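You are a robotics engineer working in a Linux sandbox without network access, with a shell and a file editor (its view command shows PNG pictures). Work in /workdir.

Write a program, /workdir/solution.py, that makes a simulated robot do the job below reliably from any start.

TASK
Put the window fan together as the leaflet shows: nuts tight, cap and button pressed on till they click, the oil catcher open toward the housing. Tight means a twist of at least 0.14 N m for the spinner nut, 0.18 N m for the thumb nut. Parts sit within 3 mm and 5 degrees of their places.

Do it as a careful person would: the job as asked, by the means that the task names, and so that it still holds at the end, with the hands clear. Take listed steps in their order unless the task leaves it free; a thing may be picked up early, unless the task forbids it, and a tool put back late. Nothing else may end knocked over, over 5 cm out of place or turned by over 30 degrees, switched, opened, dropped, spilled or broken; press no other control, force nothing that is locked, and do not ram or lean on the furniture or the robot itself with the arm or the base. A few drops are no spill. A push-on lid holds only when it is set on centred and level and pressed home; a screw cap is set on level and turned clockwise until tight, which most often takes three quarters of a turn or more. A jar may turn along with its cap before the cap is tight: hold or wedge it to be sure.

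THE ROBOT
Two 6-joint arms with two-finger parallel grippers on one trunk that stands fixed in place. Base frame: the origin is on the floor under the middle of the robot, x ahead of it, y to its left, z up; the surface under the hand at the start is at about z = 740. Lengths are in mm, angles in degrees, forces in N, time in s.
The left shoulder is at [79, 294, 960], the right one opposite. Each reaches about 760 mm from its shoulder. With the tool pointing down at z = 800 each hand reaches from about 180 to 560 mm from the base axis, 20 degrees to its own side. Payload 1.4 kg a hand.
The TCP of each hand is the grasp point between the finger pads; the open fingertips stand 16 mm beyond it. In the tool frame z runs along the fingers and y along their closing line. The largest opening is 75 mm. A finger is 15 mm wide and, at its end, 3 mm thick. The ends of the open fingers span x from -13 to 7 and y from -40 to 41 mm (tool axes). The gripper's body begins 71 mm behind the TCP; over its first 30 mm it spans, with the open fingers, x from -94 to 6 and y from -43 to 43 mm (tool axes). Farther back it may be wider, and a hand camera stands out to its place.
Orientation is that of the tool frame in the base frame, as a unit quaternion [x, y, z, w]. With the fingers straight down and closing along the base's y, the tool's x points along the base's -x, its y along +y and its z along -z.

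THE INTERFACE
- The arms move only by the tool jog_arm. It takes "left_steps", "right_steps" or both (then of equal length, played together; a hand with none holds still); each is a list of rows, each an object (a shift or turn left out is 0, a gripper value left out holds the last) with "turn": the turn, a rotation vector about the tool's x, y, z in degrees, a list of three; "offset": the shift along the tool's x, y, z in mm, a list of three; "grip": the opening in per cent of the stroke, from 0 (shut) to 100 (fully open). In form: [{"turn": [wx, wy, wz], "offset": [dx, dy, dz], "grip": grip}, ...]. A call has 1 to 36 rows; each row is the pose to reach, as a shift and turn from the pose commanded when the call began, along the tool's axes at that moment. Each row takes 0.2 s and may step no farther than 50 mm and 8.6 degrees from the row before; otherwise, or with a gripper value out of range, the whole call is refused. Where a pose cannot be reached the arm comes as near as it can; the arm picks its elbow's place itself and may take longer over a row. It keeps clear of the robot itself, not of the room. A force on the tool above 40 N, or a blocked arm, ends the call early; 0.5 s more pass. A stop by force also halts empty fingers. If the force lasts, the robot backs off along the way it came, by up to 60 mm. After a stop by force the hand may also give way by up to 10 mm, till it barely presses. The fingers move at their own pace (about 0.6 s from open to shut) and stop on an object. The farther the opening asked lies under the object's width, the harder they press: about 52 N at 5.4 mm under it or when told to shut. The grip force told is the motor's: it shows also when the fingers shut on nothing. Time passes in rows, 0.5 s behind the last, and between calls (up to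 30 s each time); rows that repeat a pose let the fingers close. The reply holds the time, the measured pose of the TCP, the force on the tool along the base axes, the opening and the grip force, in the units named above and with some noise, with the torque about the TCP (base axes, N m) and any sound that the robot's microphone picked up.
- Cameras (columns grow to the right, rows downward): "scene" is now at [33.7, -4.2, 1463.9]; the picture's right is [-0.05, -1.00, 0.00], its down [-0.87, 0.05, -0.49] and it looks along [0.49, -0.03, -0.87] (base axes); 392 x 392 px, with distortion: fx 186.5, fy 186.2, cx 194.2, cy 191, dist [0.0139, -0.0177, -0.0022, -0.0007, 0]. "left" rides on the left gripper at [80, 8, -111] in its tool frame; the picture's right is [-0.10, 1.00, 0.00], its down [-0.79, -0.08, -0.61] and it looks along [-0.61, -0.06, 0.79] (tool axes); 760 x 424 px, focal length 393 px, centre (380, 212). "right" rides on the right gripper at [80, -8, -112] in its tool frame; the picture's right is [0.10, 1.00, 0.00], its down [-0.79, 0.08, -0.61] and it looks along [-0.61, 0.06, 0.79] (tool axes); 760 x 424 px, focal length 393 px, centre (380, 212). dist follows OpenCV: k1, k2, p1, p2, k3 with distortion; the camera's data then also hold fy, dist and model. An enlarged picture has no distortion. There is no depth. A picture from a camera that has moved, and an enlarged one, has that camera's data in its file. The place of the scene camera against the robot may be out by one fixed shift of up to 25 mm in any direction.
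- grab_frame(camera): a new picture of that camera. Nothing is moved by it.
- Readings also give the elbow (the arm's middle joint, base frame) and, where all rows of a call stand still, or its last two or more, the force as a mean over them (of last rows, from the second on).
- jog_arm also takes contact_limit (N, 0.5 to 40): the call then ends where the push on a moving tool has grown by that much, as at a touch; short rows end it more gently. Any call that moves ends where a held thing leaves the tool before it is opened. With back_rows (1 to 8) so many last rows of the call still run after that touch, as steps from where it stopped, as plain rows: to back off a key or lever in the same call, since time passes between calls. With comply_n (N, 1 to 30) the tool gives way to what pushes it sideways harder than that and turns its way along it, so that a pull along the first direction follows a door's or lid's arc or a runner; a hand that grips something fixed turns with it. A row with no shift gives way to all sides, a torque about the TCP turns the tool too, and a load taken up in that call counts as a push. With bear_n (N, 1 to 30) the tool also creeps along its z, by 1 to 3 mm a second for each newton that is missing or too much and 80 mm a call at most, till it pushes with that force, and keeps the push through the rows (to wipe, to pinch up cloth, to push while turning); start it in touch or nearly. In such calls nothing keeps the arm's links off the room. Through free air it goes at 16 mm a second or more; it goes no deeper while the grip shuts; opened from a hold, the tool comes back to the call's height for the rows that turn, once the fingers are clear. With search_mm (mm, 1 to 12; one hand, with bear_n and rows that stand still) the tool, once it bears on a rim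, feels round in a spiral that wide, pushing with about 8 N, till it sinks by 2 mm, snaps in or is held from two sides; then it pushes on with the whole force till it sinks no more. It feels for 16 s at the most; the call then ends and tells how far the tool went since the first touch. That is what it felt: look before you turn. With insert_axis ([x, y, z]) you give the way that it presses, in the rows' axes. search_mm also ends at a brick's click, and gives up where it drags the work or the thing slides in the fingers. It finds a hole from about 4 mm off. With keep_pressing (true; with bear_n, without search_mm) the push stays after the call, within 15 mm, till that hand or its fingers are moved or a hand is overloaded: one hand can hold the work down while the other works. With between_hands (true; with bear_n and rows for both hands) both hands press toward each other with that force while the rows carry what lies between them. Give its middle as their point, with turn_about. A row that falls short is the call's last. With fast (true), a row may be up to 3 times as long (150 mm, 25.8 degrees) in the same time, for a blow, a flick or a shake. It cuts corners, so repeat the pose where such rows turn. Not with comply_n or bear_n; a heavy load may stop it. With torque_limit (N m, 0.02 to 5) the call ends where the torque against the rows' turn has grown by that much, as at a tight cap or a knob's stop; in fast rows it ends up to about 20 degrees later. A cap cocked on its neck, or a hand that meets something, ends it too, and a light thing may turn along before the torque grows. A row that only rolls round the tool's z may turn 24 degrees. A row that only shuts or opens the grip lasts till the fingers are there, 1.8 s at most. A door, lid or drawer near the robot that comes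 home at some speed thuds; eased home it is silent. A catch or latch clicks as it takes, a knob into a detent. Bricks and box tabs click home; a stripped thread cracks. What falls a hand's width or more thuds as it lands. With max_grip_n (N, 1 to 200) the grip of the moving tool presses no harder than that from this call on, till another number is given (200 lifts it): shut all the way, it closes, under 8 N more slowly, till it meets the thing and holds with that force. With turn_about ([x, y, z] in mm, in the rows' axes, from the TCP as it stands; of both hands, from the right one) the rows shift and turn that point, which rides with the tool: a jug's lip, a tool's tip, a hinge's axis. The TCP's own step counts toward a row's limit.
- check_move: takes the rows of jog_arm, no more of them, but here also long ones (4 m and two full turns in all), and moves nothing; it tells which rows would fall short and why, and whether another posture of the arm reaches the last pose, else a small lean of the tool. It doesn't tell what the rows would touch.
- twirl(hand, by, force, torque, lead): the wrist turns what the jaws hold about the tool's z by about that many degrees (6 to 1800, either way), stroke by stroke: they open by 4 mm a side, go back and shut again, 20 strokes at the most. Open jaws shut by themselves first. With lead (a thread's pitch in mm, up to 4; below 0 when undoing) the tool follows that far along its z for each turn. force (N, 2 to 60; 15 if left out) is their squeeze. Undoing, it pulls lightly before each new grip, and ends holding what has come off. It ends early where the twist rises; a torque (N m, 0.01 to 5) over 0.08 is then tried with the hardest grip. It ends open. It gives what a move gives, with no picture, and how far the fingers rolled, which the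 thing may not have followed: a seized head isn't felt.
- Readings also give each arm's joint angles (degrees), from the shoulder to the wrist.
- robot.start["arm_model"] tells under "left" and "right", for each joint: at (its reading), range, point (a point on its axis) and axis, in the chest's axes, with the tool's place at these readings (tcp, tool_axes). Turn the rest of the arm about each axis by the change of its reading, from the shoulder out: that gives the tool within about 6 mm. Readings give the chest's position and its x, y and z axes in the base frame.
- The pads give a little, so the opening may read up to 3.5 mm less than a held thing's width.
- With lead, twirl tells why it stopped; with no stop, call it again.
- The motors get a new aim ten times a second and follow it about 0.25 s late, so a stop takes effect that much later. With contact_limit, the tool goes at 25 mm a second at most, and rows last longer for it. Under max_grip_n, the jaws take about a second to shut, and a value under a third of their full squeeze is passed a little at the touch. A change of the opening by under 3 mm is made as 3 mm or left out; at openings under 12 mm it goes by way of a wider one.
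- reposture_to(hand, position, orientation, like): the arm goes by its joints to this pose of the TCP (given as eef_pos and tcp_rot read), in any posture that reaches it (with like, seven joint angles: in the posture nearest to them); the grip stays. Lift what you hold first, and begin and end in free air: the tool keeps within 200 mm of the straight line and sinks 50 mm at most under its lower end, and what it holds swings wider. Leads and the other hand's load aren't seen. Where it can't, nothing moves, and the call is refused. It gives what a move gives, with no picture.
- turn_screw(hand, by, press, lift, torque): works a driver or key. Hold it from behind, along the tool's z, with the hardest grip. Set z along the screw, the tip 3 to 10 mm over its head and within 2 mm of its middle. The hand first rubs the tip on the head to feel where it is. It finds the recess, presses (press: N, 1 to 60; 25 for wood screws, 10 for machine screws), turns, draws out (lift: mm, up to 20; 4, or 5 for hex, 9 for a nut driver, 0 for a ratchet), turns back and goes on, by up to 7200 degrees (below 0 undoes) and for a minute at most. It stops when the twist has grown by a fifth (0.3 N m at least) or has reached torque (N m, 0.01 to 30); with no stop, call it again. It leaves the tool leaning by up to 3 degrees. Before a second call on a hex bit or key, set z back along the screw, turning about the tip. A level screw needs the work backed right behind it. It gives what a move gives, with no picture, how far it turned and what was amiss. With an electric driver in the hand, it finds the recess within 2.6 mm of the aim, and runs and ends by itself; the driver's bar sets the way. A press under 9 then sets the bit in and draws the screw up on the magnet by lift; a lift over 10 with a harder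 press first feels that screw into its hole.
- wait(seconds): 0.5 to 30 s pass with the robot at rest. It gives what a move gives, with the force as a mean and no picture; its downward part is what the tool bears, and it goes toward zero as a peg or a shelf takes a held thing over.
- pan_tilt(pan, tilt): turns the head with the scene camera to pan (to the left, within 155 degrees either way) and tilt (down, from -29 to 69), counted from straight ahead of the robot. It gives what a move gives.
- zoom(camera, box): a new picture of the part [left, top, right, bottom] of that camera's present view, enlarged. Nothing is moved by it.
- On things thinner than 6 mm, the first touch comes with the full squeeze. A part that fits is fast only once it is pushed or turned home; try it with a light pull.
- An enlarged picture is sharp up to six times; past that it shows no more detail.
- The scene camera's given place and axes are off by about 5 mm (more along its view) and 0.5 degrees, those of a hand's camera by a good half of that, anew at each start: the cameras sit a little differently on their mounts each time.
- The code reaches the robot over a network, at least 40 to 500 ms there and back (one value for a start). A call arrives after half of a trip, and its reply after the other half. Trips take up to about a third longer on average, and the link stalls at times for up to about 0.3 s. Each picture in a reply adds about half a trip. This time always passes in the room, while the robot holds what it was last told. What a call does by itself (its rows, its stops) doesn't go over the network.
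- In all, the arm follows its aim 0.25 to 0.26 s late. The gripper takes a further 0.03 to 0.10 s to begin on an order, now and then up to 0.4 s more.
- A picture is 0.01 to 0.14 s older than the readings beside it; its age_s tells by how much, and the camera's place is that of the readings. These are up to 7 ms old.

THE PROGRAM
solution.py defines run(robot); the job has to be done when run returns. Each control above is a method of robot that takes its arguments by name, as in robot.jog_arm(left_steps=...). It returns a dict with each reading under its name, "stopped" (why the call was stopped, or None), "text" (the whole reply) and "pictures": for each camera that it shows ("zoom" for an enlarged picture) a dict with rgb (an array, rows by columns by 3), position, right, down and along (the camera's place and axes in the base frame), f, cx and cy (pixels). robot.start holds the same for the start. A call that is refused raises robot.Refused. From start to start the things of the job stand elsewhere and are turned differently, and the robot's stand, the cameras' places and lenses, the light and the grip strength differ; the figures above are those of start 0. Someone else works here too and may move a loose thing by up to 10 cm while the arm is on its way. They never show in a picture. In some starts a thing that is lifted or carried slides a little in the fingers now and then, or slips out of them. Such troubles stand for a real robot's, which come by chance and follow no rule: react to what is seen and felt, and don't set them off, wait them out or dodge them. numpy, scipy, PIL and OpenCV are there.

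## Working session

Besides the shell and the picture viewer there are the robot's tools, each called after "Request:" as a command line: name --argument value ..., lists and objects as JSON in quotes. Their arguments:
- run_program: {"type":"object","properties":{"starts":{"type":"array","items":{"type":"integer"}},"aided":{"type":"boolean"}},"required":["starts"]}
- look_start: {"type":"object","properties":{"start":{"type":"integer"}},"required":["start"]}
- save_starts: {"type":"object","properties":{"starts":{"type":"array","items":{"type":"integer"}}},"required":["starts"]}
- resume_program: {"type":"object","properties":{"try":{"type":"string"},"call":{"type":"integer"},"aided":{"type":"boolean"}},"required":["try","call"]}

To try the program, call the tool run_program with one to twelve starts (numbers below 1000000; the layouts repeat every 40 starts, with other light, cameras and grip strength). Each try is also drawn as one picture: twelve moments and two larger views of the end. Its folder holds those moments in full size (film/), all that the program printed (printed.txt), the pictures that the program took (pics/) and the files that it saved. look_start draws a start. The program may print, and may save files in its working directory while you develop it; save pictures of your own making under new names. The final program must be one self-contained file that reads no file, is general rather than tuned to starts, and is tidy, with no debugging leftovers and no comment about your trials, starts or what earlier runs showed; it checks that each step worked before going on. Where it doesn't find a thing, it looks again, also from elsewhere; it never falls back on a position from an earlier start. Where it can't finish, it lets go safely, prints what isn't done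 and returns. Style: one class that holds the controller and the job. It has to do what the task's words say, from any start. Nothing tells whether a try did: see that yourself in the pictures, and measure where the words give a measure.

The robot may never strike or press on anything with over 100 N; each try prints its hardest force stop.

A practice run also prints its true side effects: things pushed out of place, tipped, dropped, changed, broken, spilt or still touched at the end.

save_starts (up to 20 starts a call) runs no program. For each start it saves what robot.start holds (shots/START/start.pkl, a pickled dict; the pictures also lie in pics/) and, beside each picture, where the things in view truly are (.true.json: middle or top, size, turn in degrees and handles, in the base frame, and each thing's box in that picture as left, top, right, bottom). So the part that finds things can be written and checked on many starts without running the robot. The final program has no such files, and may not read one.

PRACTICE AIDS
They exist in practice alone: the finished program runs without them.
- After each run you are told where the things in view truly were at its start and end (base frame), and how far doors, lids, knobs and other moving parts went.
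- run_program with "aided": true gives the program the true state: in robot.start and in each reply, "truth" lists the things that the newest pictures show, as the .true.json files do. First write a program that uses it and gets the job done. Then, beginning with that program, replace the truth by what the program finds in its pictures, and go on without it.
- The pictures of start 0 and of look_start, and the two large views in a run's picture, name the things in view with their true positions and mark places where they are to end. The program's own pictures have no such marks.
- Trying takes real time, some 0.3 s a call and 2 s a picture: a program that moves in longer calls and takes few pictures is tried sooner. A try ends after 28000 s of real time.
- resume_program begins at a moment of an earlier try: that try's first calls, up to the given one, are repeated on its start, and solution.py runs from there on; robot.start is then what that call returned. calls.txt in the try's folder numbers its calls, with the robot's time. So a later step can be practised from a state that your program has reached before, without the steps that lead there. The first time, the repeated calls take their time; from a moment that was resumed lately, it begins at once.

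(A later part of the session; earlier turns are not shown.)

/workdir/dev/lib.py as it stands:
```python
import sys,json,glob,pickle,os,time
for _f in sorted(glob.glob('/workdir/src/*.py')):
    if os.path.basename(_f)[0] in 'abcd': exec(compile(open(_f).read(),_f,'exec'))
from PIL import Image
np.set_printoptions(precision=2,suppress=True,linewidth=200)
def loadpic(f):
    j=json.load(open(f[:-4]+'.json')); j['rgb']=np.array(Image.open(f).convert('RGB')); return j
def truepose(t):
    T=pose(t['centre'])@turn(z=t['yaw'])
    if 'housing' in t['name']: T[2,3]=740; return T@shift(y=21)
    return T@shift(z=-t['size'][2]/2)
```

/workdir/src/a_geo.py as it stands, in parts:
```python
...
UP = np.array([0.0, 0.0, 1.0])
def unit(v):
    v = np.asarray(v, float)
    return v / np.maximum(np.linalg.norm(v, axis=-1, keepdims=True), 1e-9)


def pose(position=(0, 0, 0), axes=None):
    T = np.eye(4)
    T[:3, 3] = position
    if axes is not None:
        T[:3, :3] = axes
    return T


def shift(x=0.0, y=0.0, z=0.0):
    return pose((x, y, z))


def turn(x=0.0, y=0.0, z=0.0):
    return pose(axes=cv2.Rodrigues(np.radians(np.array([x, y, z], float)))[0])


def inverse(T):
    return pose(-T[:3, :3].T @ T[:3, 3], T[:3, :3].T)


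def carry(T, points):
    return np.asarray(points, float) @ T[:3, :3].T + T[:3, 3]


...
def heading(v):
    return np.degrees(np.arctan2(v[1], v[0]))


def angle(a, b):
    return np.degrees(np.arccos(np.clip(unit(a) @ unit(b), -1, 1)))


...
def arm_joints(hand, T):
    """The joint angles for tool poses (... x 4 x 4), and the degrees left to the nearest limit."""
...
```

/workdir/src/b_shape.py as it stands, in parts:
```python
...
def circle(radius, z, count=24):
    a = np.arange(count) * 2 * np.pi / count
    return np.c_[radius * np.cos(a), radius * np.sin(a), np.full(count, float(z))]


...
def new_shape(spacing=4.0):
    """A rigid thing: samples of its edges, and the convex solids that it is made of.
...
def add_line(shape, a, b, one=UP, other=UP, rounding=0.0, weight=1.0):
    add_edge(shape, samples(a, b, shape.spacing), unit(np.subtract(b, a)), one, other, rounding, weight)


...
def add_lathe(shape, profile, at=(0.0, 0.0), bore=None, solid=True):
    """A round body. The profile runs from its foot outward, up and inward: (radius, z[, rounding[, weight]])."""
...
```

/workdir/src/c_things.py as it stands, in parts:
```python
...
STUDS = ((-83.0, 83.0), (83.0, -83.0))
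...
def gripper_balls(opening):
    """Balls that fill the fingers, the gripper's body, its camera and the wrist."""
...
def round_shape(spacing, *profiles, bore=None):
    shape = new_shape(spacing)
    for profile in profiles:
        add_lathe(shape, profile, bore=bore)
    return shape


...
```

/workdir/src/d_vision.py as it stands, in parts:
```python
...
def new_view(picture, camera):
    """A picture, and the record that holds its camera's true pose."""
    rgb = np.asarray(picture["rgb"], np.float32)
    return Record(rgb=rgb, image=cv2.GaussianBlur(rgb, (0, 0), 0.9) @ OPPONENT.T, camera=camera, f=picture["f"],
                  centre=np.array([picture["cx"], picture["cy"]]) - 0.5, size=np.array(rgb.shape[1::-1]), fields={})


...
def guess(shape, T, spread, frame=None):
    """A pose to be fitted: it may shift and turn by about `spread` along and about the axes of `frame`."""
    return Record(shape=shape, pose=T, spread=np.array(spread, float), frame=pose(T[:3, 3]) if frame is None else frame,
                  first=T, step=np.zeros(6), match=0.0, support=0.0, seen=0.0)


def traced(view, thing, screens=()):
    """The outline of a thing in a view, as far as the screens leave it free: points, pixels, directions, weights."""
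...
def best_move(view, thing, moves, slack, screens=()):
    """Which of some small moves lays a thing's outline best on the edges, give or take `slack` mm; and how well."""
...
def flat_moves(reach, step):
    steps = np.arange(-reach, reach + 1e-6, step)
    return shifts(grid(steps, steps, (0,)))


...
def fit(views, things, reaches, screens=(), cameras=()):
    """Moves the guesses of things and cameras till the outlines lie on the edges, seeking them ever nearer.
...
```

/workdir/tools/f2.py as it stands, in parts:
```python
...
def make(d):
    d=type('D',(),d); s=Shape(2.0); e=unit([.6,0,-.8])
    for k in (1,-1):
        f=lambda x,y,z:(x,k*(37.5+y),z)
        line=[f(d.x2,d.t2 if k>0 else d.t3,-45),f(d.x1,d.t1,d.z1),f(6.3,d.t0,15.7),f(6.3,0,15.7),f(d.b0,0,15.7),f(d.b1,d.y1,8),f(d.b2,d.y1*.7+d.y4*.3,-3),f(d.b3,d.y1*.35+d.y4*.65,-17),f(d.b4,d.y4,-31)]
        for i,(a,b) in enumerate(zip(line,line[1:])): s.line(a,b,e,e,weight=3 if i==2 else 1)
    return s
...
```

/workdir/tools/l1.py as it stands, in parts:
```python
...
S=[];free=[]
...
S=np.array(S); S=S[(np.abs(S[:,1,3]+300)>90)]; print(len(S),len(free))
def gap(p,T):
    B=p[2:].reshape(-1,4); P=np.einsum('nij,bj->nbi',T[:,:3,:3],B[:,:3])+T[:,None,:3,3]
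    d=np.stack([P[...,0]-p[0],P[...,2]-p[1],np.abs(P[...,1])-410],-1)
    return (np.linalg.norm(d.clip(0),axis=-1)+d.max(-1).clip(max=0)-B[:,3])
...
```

```bash
cd /workdir && export OMP_NUM_THREADS=1 && cat >> tools/l1.py <<'E'
B=gripper_balls(30); S=S[arm_joints('right',S)[0][:,2]<148]
r=least_squares(lambda p:gap(np.r_[p[:2],B.ravel()],S).min(1)-p[2],[148,875,15],loss='soft_l1',f_scale=2); print(r.x,np.percentile(r.fun,[0,5,25,50,75,90,95,100]))
E
python tools/l1.py | tail -1; grep -E 'errors' runs/011_start3/dbg.txt | tail -2; cat > tools/v1.py <<'E'
import sys; sys.path.insert(0,'/workdir/tools'); sys.path.insert(0,'/workdir/dev')
from lib import *
def views(name):
    out=[]
    for f in sorted(glob.glob('/workdir/runs/011*/views.pkl')):
        for n,T,rgb,cam,fl,c,tool,tr,off in pickle.load(open(f,'rb')):
            if n==name:
                v=new_view(dict(rgb=rgb,f=fl,cx=c[0]+.5,cy=c[1]+.5),Record(pose=cam)); v.T=T; v.tool=tool; v.truth=min(tr,key=lambda t:np.linalg.norm(t['centre']-T[:3,3])); v.off=off; v.run=f; out.append(v)
    return out
if __name__=='__main__':
    rows=[]
    for name in sys.argv[1:]:
        V=views(name); V.sort(key=lambda v:unit(v.camera.pose[:3,3]-v.T[:3,3])[2]); print(name,len(V),V[0].truth)
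        rows.append(np.hstack([v.rgb[52:372,220:540] for v in V[:3]+V[-2:]]))
    cv2.imwrite('/workdir/tmp/m.png',np.vstack(rows)[...,::-1])
E
python tools/v1.py 'spinner nut' 'guard cap' 'thumb nut' 'speed button'
```

```text
[139.23 842.33  26.58] [-19.16 -15.49  -4.43   0.29   3.62   5.81   7.05   9.65]
49   errors [-0.41 -0.11 1.17 -4.97 0.76 2.19 -25.1 14.56 -1.63 0.12 -1.28 -0.02 0.53 -0.79 4.44 -0.48 0.29 0.03] chi 5.69
52   errors [-0.4 0.05 -0.05 -3.95 0.79 2.27 -23.95 14.43 -4.21 0.14 -1.15 -0.02 0.58 -0.74 4.56 -0.48 0.3 0. ] chi 5.14
spinner nut 12 {'name': 'spinner nut', 'centre': [425.0, -158.0, 763.0], 'size': [32.0, 32.0, 26.0], 'yaw': -178.0, 'tilt': 0, 'foot_top_z': [750.0, 776.0]}
guard cap 12 {'name': 'guard cap', 'centre': [356.0, -450.0, 746.0], 'size': [34.0, 34.0, 13.0], 'yaw': -122.0, 'tilt': 0, 'foot_top_z': [740.0, 753.0]}
thumb nut 24 {'name': 'thumb nut', 'centre': [467.0, -400.0, 758.0], 'size': [27.0, 27.0, 16.0], 'yaw': 31.0, 'tilt': 0, 'foot_top_z': [750.0, 766.0]}
speed button 12 {'name': 'speed button', 'centre': [340.0, -213.0, 750.0], 'size': [25.0, 25.0, 20.0], 'yaw': -170.0, 'tilt': 0, 'foot_top_z': [740.0, 760.0]}[ WARN:0@0.695] global loadsave.cpp:1063 imwrite_ Unsupported depth image for selected encoder is fallbacked to CV_8U.
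```

View /workdir/tmp/m.png

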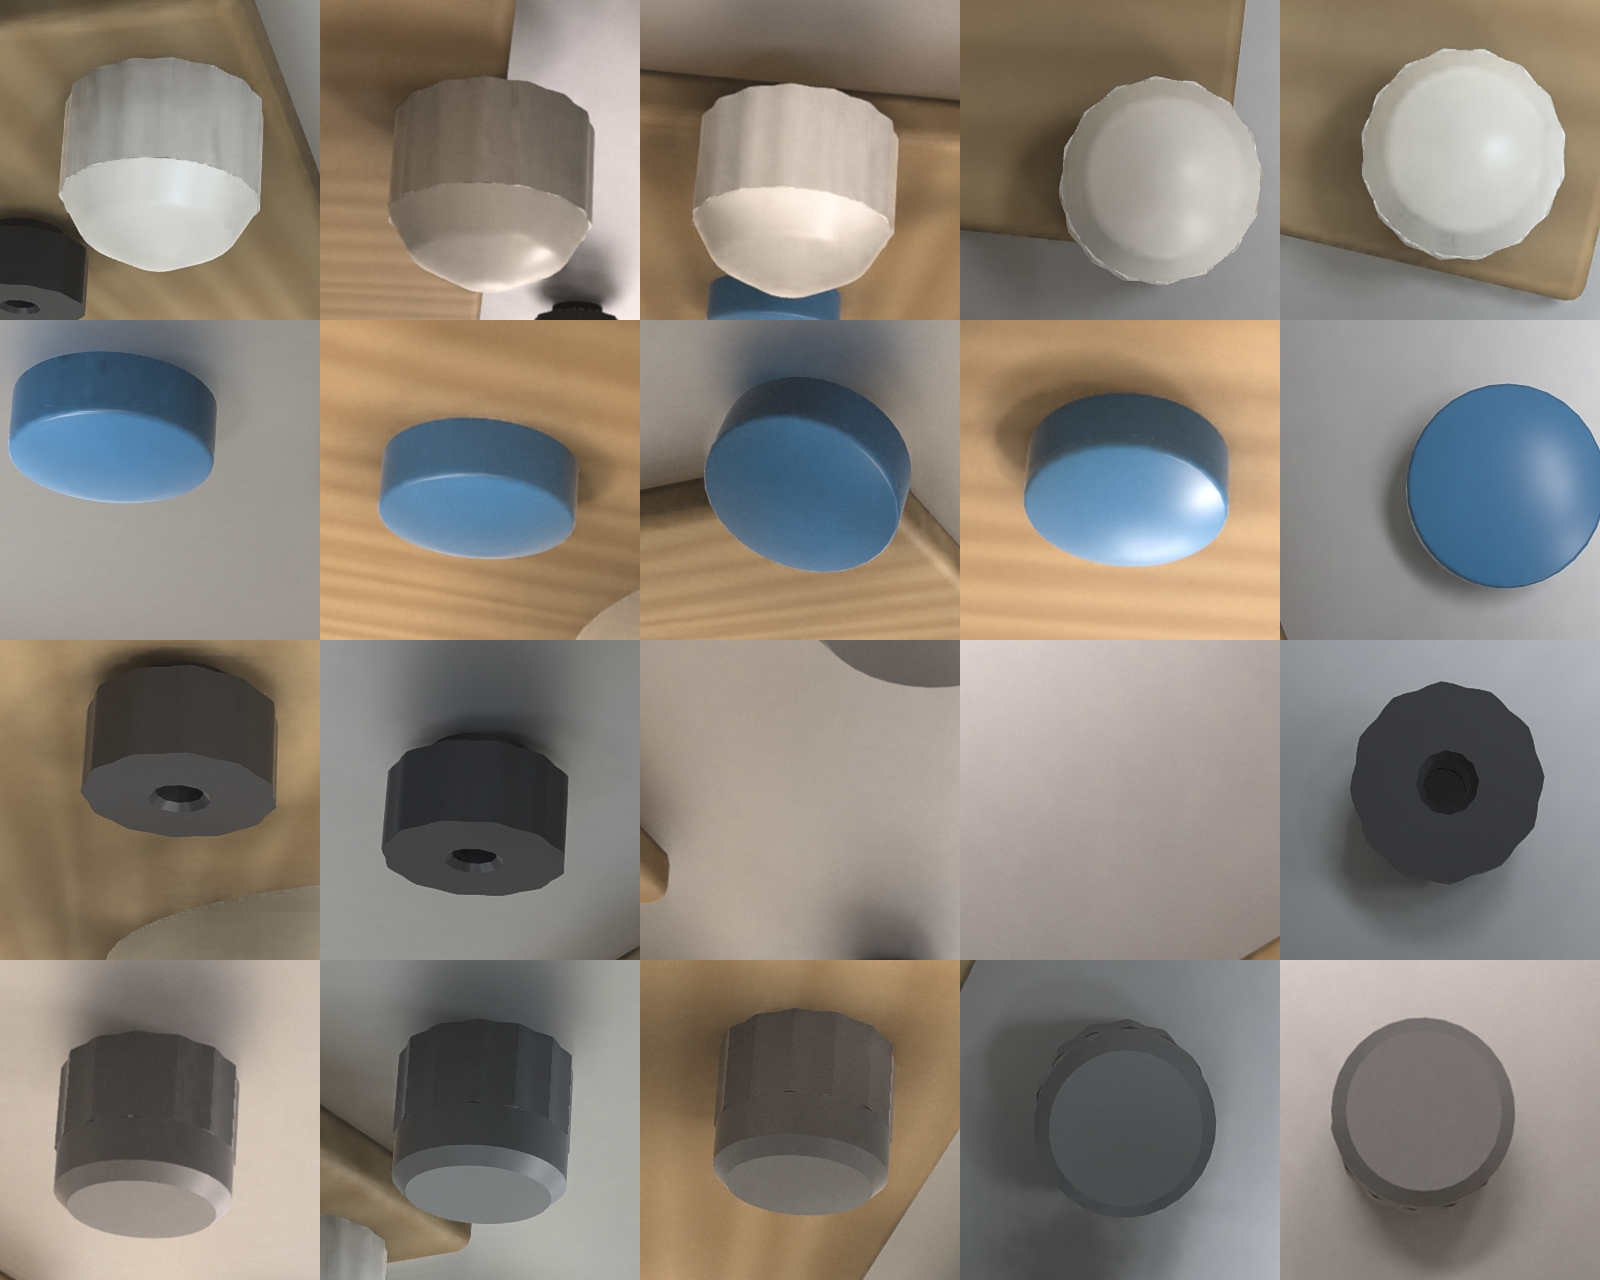

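```bash
cd /workdir && export OMP_NUM_THREADS=1 && cat > tools/v2.py <<'E'
from v1 import *
def draw(v,things,sc=1):
    im=cv2.resize(v.rgb[...,::-1].astype(np.uint8),None,fx=sc,fy=sc,interpolation=cv2.INTER_CUBIC)
    for t,c in zip(things,((0,0,255),(0,200,0),(255,0,255))):
        for u in (traced(v,t)[1]+.5)*sc-.5: cv2.circle(im,(int(u[0]*16),int(u[1]*16)),12,c,-1,cv2.LINE_AA,4)
    return im
def tune(V,make,p,steps,spread,rounds=3,reach=(1.5,1,.5)):
    p=np.array(p,float)
    def ev(p,keep=False):
        sh=make(*p); s=[]
        for v in V:
            g=guess(sh,v.T,spread); fit([v],[g],reach); s.append(g.support/max(g.seen,1))
            if keep: v.T=g.pose; v.g=g
        return np.mean(s)
    for r in range(rounds):
        best=ev(p,True)
        for k,st in enumerate(steps):
            for sg in(1,-1):
                while st:
                    q=p.copy(); q[k]+=sg*st/2**r; e=ev(q)
                    if e<=best: break
                    p,best=q,e
        print(r,round(best,3),p,flush=True)
    ev(p,True); return p
if __name__=='__main__':
    V=views('spinner nut')
    mk=lambda r,h,r2,h2,h3:round_shape(1.2,[(4,5),(4,0),(r,0),(r,h),(r2,h2,0,.5),(0.5,h3,0,0),(0,h3)])
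    p=(15.6,17,12,23,26)
    for v in V:
        T=pose(carry(inverse(v.off),v.truth['centre']))@shift(z=-13); sh=mk(*p); T=best_move(v,Record(shape=sh,pose=T),flat_moves(12,1),1)[0]@T
        g=guess(sh,T,(5,5,1,.5,.5,1)); fit([v],[g],(4,3,2,1)); v.T=g.pose
    tune(V,mk,p,(0,.6,.6,.6,0),(5,5,.5,.2,.2,1))
    print([round(v.g.match,2) for v in V])
    V=views('fan guard'); print(V[0].truth, [round(angle(v.camera.pose[:3,3]-v.T[:3,3],UP)) for v in V])
    cv2.imwrite('/workdir/tmp/m.png',np.vstack([np.hstack([draw(v,[]) for v in V[k:k+2]]) for k in (0,4)]))
E
python tools/v2.py
```

```text
0 0.182 [15.6 16.4 11.4 23.  26. ]
1 0.195 [15.6 16.1 11.1 22.4 26. ]
2 0.232 [15.6  15.95 11.25 21.95 26.  ]
[np.float64(0.8), np.float64(0.65), np.float64(0.64), np.float64(0.83), np.float64(0.8), np.float64(0.67), np.float64(0.82), np.float64(0.82), np.float64(0.65), np.float64(0.76), np.float64(0.79), np.float64(0.84)]
{'name': 'fan guard', 'centre': [658.0, -463.0, 780.0], 'size': [193.0, 193.0, 60.0], 'yaw': 81.0, 'tilt': 0, 'foot_top_z': [750.0, 810.0]} [59, 59, 59, 59, 58, 59, 58, 59, 59, 58, 59, 59]
```

View /workdir/tmp/m.png

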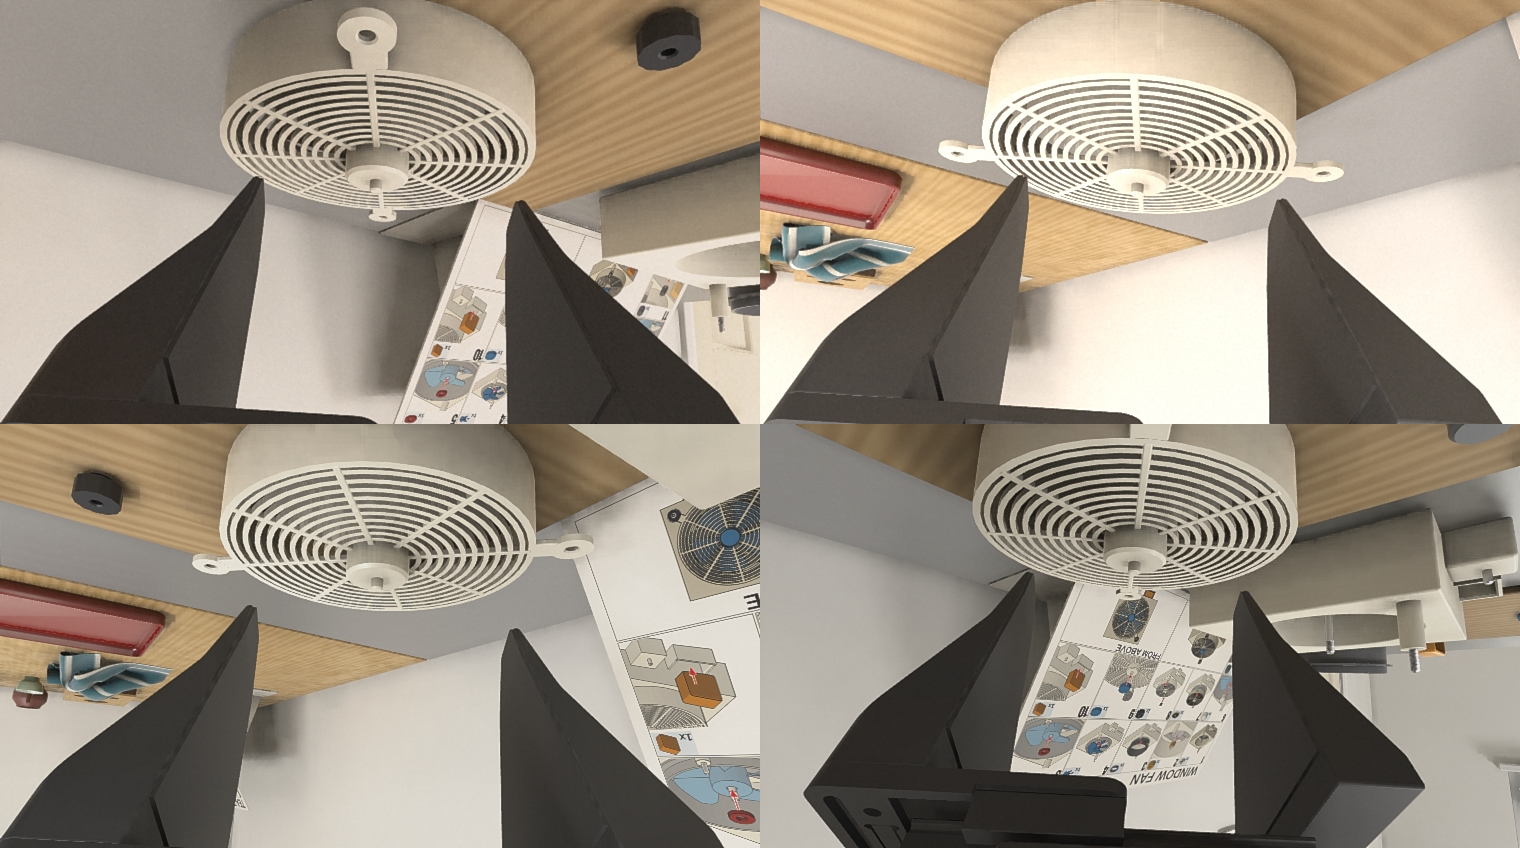

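```bash
cd /workdir && export OMP_NUM_THREADS=1 && cat > tools/v3.py <<'E'
from v2 import *
def mk(R,H,Ri,e0,e1,er,hr,aw,hub,pin,sw,hubr,sd):
    shape = add_lathe(new_shape(4.0), [(0, 0), (R, 0, 0, 0.5), (R, H), (Ri, H), (Ri, H-3)])
    for a, side in itertools.product(range(0, 360, 45), (-sw, sw)):
        add_line(shape, *carry(turn(z=a), [(30, side, H), (88, side, H)]), weight=0.3)
    shape.spacing = 1.0
    add_lathe(shape, [(hubr, H), (hubr, hub,.5), (0, hub)])
    add_lathe(shape, [(3.9, hub), (3.9, pin, 0.7), (0, pin)])
    for at in np.array(STUDS)*sd/83:
        add_lathe(shape, [(0, e0), (er, e0), (er, e1), (hr, e1), (hr, e0)], at, bore=hr)
        out = unit(np.r_[at, 0])
        for side in (np.cross(UP, out), np.cross(out, UP)):
            for z, face in ((e0, -UP), (e1, UP)):
                add_line(shape, 97 * out + aw * side + z * UP, 106 * out + aw * side + z * UP, face, side)
    return shape
if __name__=='__main__':
    V=[v for v in views('fan guard') if 'start3' not in v.run]; p=(95.5,44,91,40,44,12.8,4.5,8,54,62,2,20,83); sh=mk(*p)
    for v in V:
        T=pose((*v.T[:2,3],750))@turn(z=heading(v.T[:3,0])); g=guess(sh,T,(5,5,1,.3,.3,3)); fit([v],[g],(6,4,3,2,1)); v.T=g.pose
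    tune(V,mk,p,(1,1,1,1,1,.6,.6,.6,1,1,.4,.6,.6),(5,5,.3,.1,.1,3),reach=(2.5,1.5))
    print([(round(v.g.match,2),v.T[2,3].round(1)) for v in V])
    cv2.imwrite('/workdir/tmp/m.png',np.vstack([np.hstack([draw(v,[v.g],2)[:480,380:1200] for v in V[k:k+2]]) for k in (0,4)]))
E
python tools/v3.py
```

```text
0 0.216 [95.5 44.  93.  41.  44.  12.2  3.9  8.  55.  63.   2.4 20.  83. ]
1 0.234 [95.5 44.  92.5 40.5 44.  11.9  3.9  7.7 55.5 63.5  2.4 20.3 82.7]
2 0.244 [95.25 44.25 92.75 40.25 44.   11.9   4.05  7.4  55.   63.5   2.5  20.3  82.55]
[(np.float64(0.57), np.float64(749.8)), (np.float64(0.71), np.float64(747.1)), (np.float64(0.71), np.float64(747.5)), (np.float64(0.7), np.float64(747.1)), (np.float64(0.65), np.float64(749.0)), (np.float64(0.73), np.float64(748.4)), (np.float64(0.76), np.float64(748.8)), (np.float64(0.74), np.float64(750.0)), (np.float64(0.75), np.float64(751.5))]
```

View /workdir/tmp/m.png

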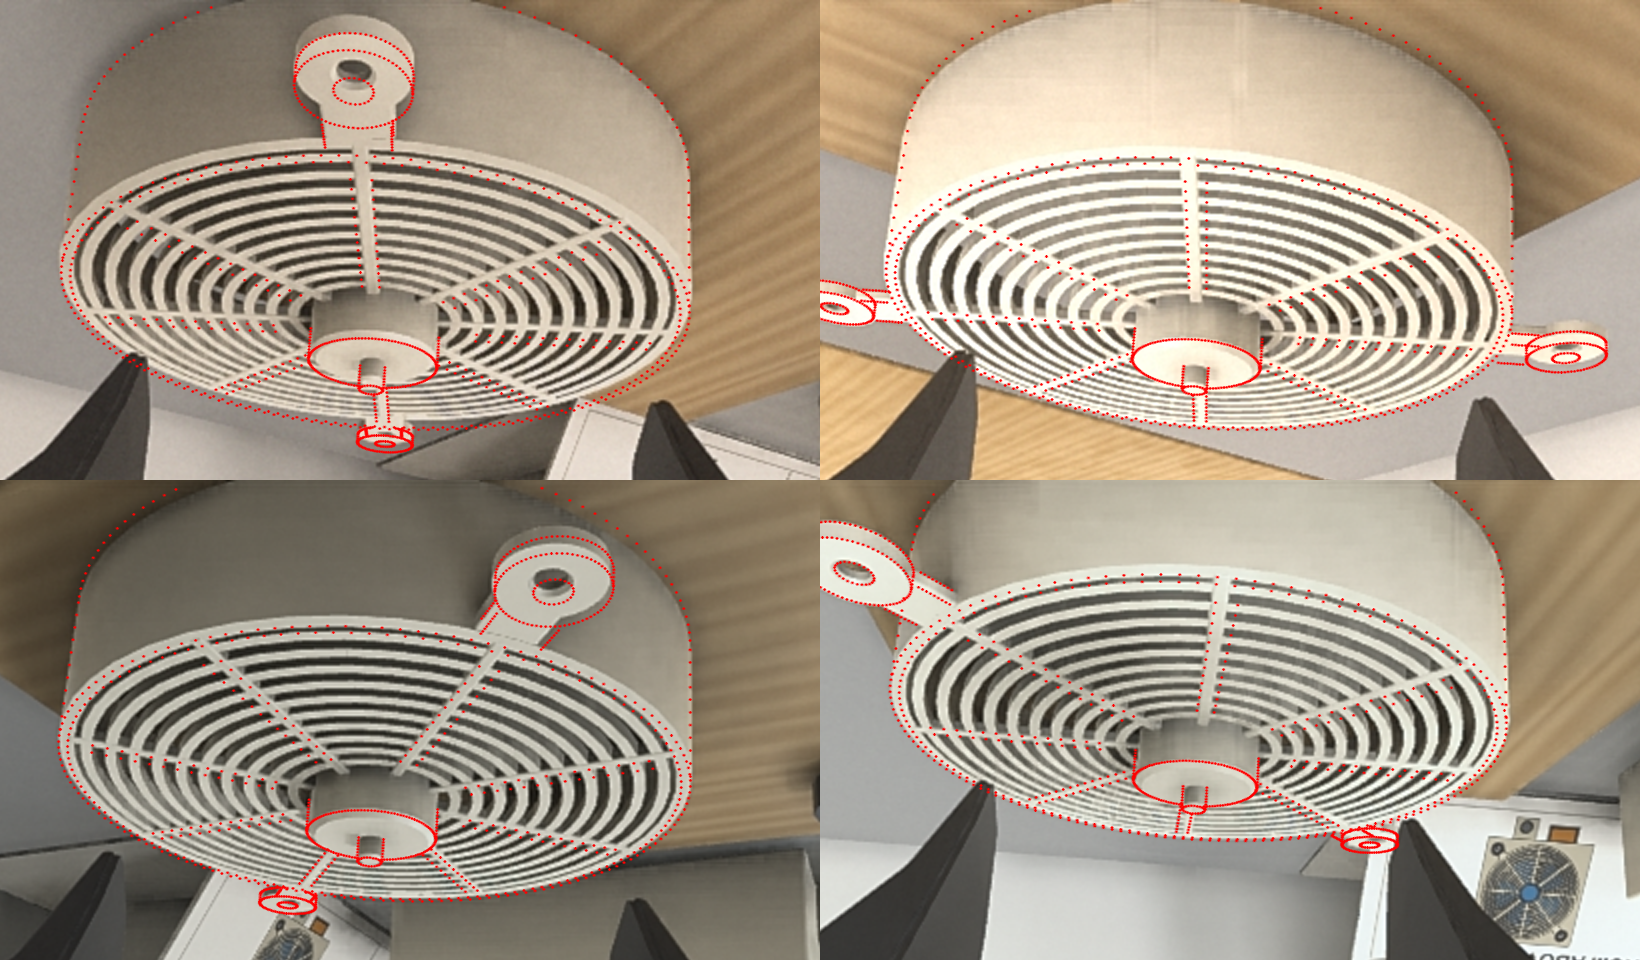

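```bash
cd /workdir && export OMP_NUM_THREADS=1 && sed -i 's/p=(95.5,44,91,40,44,12.8,4.5,8,54,62,2,20,83)/p=(95.5,38,92,34,38,12,4.5,7,53,61,1.5,20,83)/' tools/v3.py && python tools/v3.py
```

```text
0 0.246 [96.5 38.  92.  34.  38.  12.   4.5  7.6 53.  62.   1.9 20.  83. ]
1 0.252 [96.  38.  92.  34.  38.  12.   4.2  7.6 53.  62.5  2.1 20.  82.7]
2 0.262 [96.25 38.25 92.25 34.   38.   12.    4.35  7.75 53.25 62.5   2.1  20.   82.7 ]
[(np.float64(0.83), np.float64(751.8)), (np.float64(0.81), np.float64(751.1)), (np.float64(0.82), np.float64(751.5)), (np.float64(0.82), np.float64(750.8)), (np.float64(0.86), np.float64(752.0)), (np.float64(0.65), np.float64(750.2)), (np.float64(0.51), np.float64(750.2)), (np.float64(0.58), np.float64(750.1)), (np.float64(0.48), np.float64(750.0))]
```

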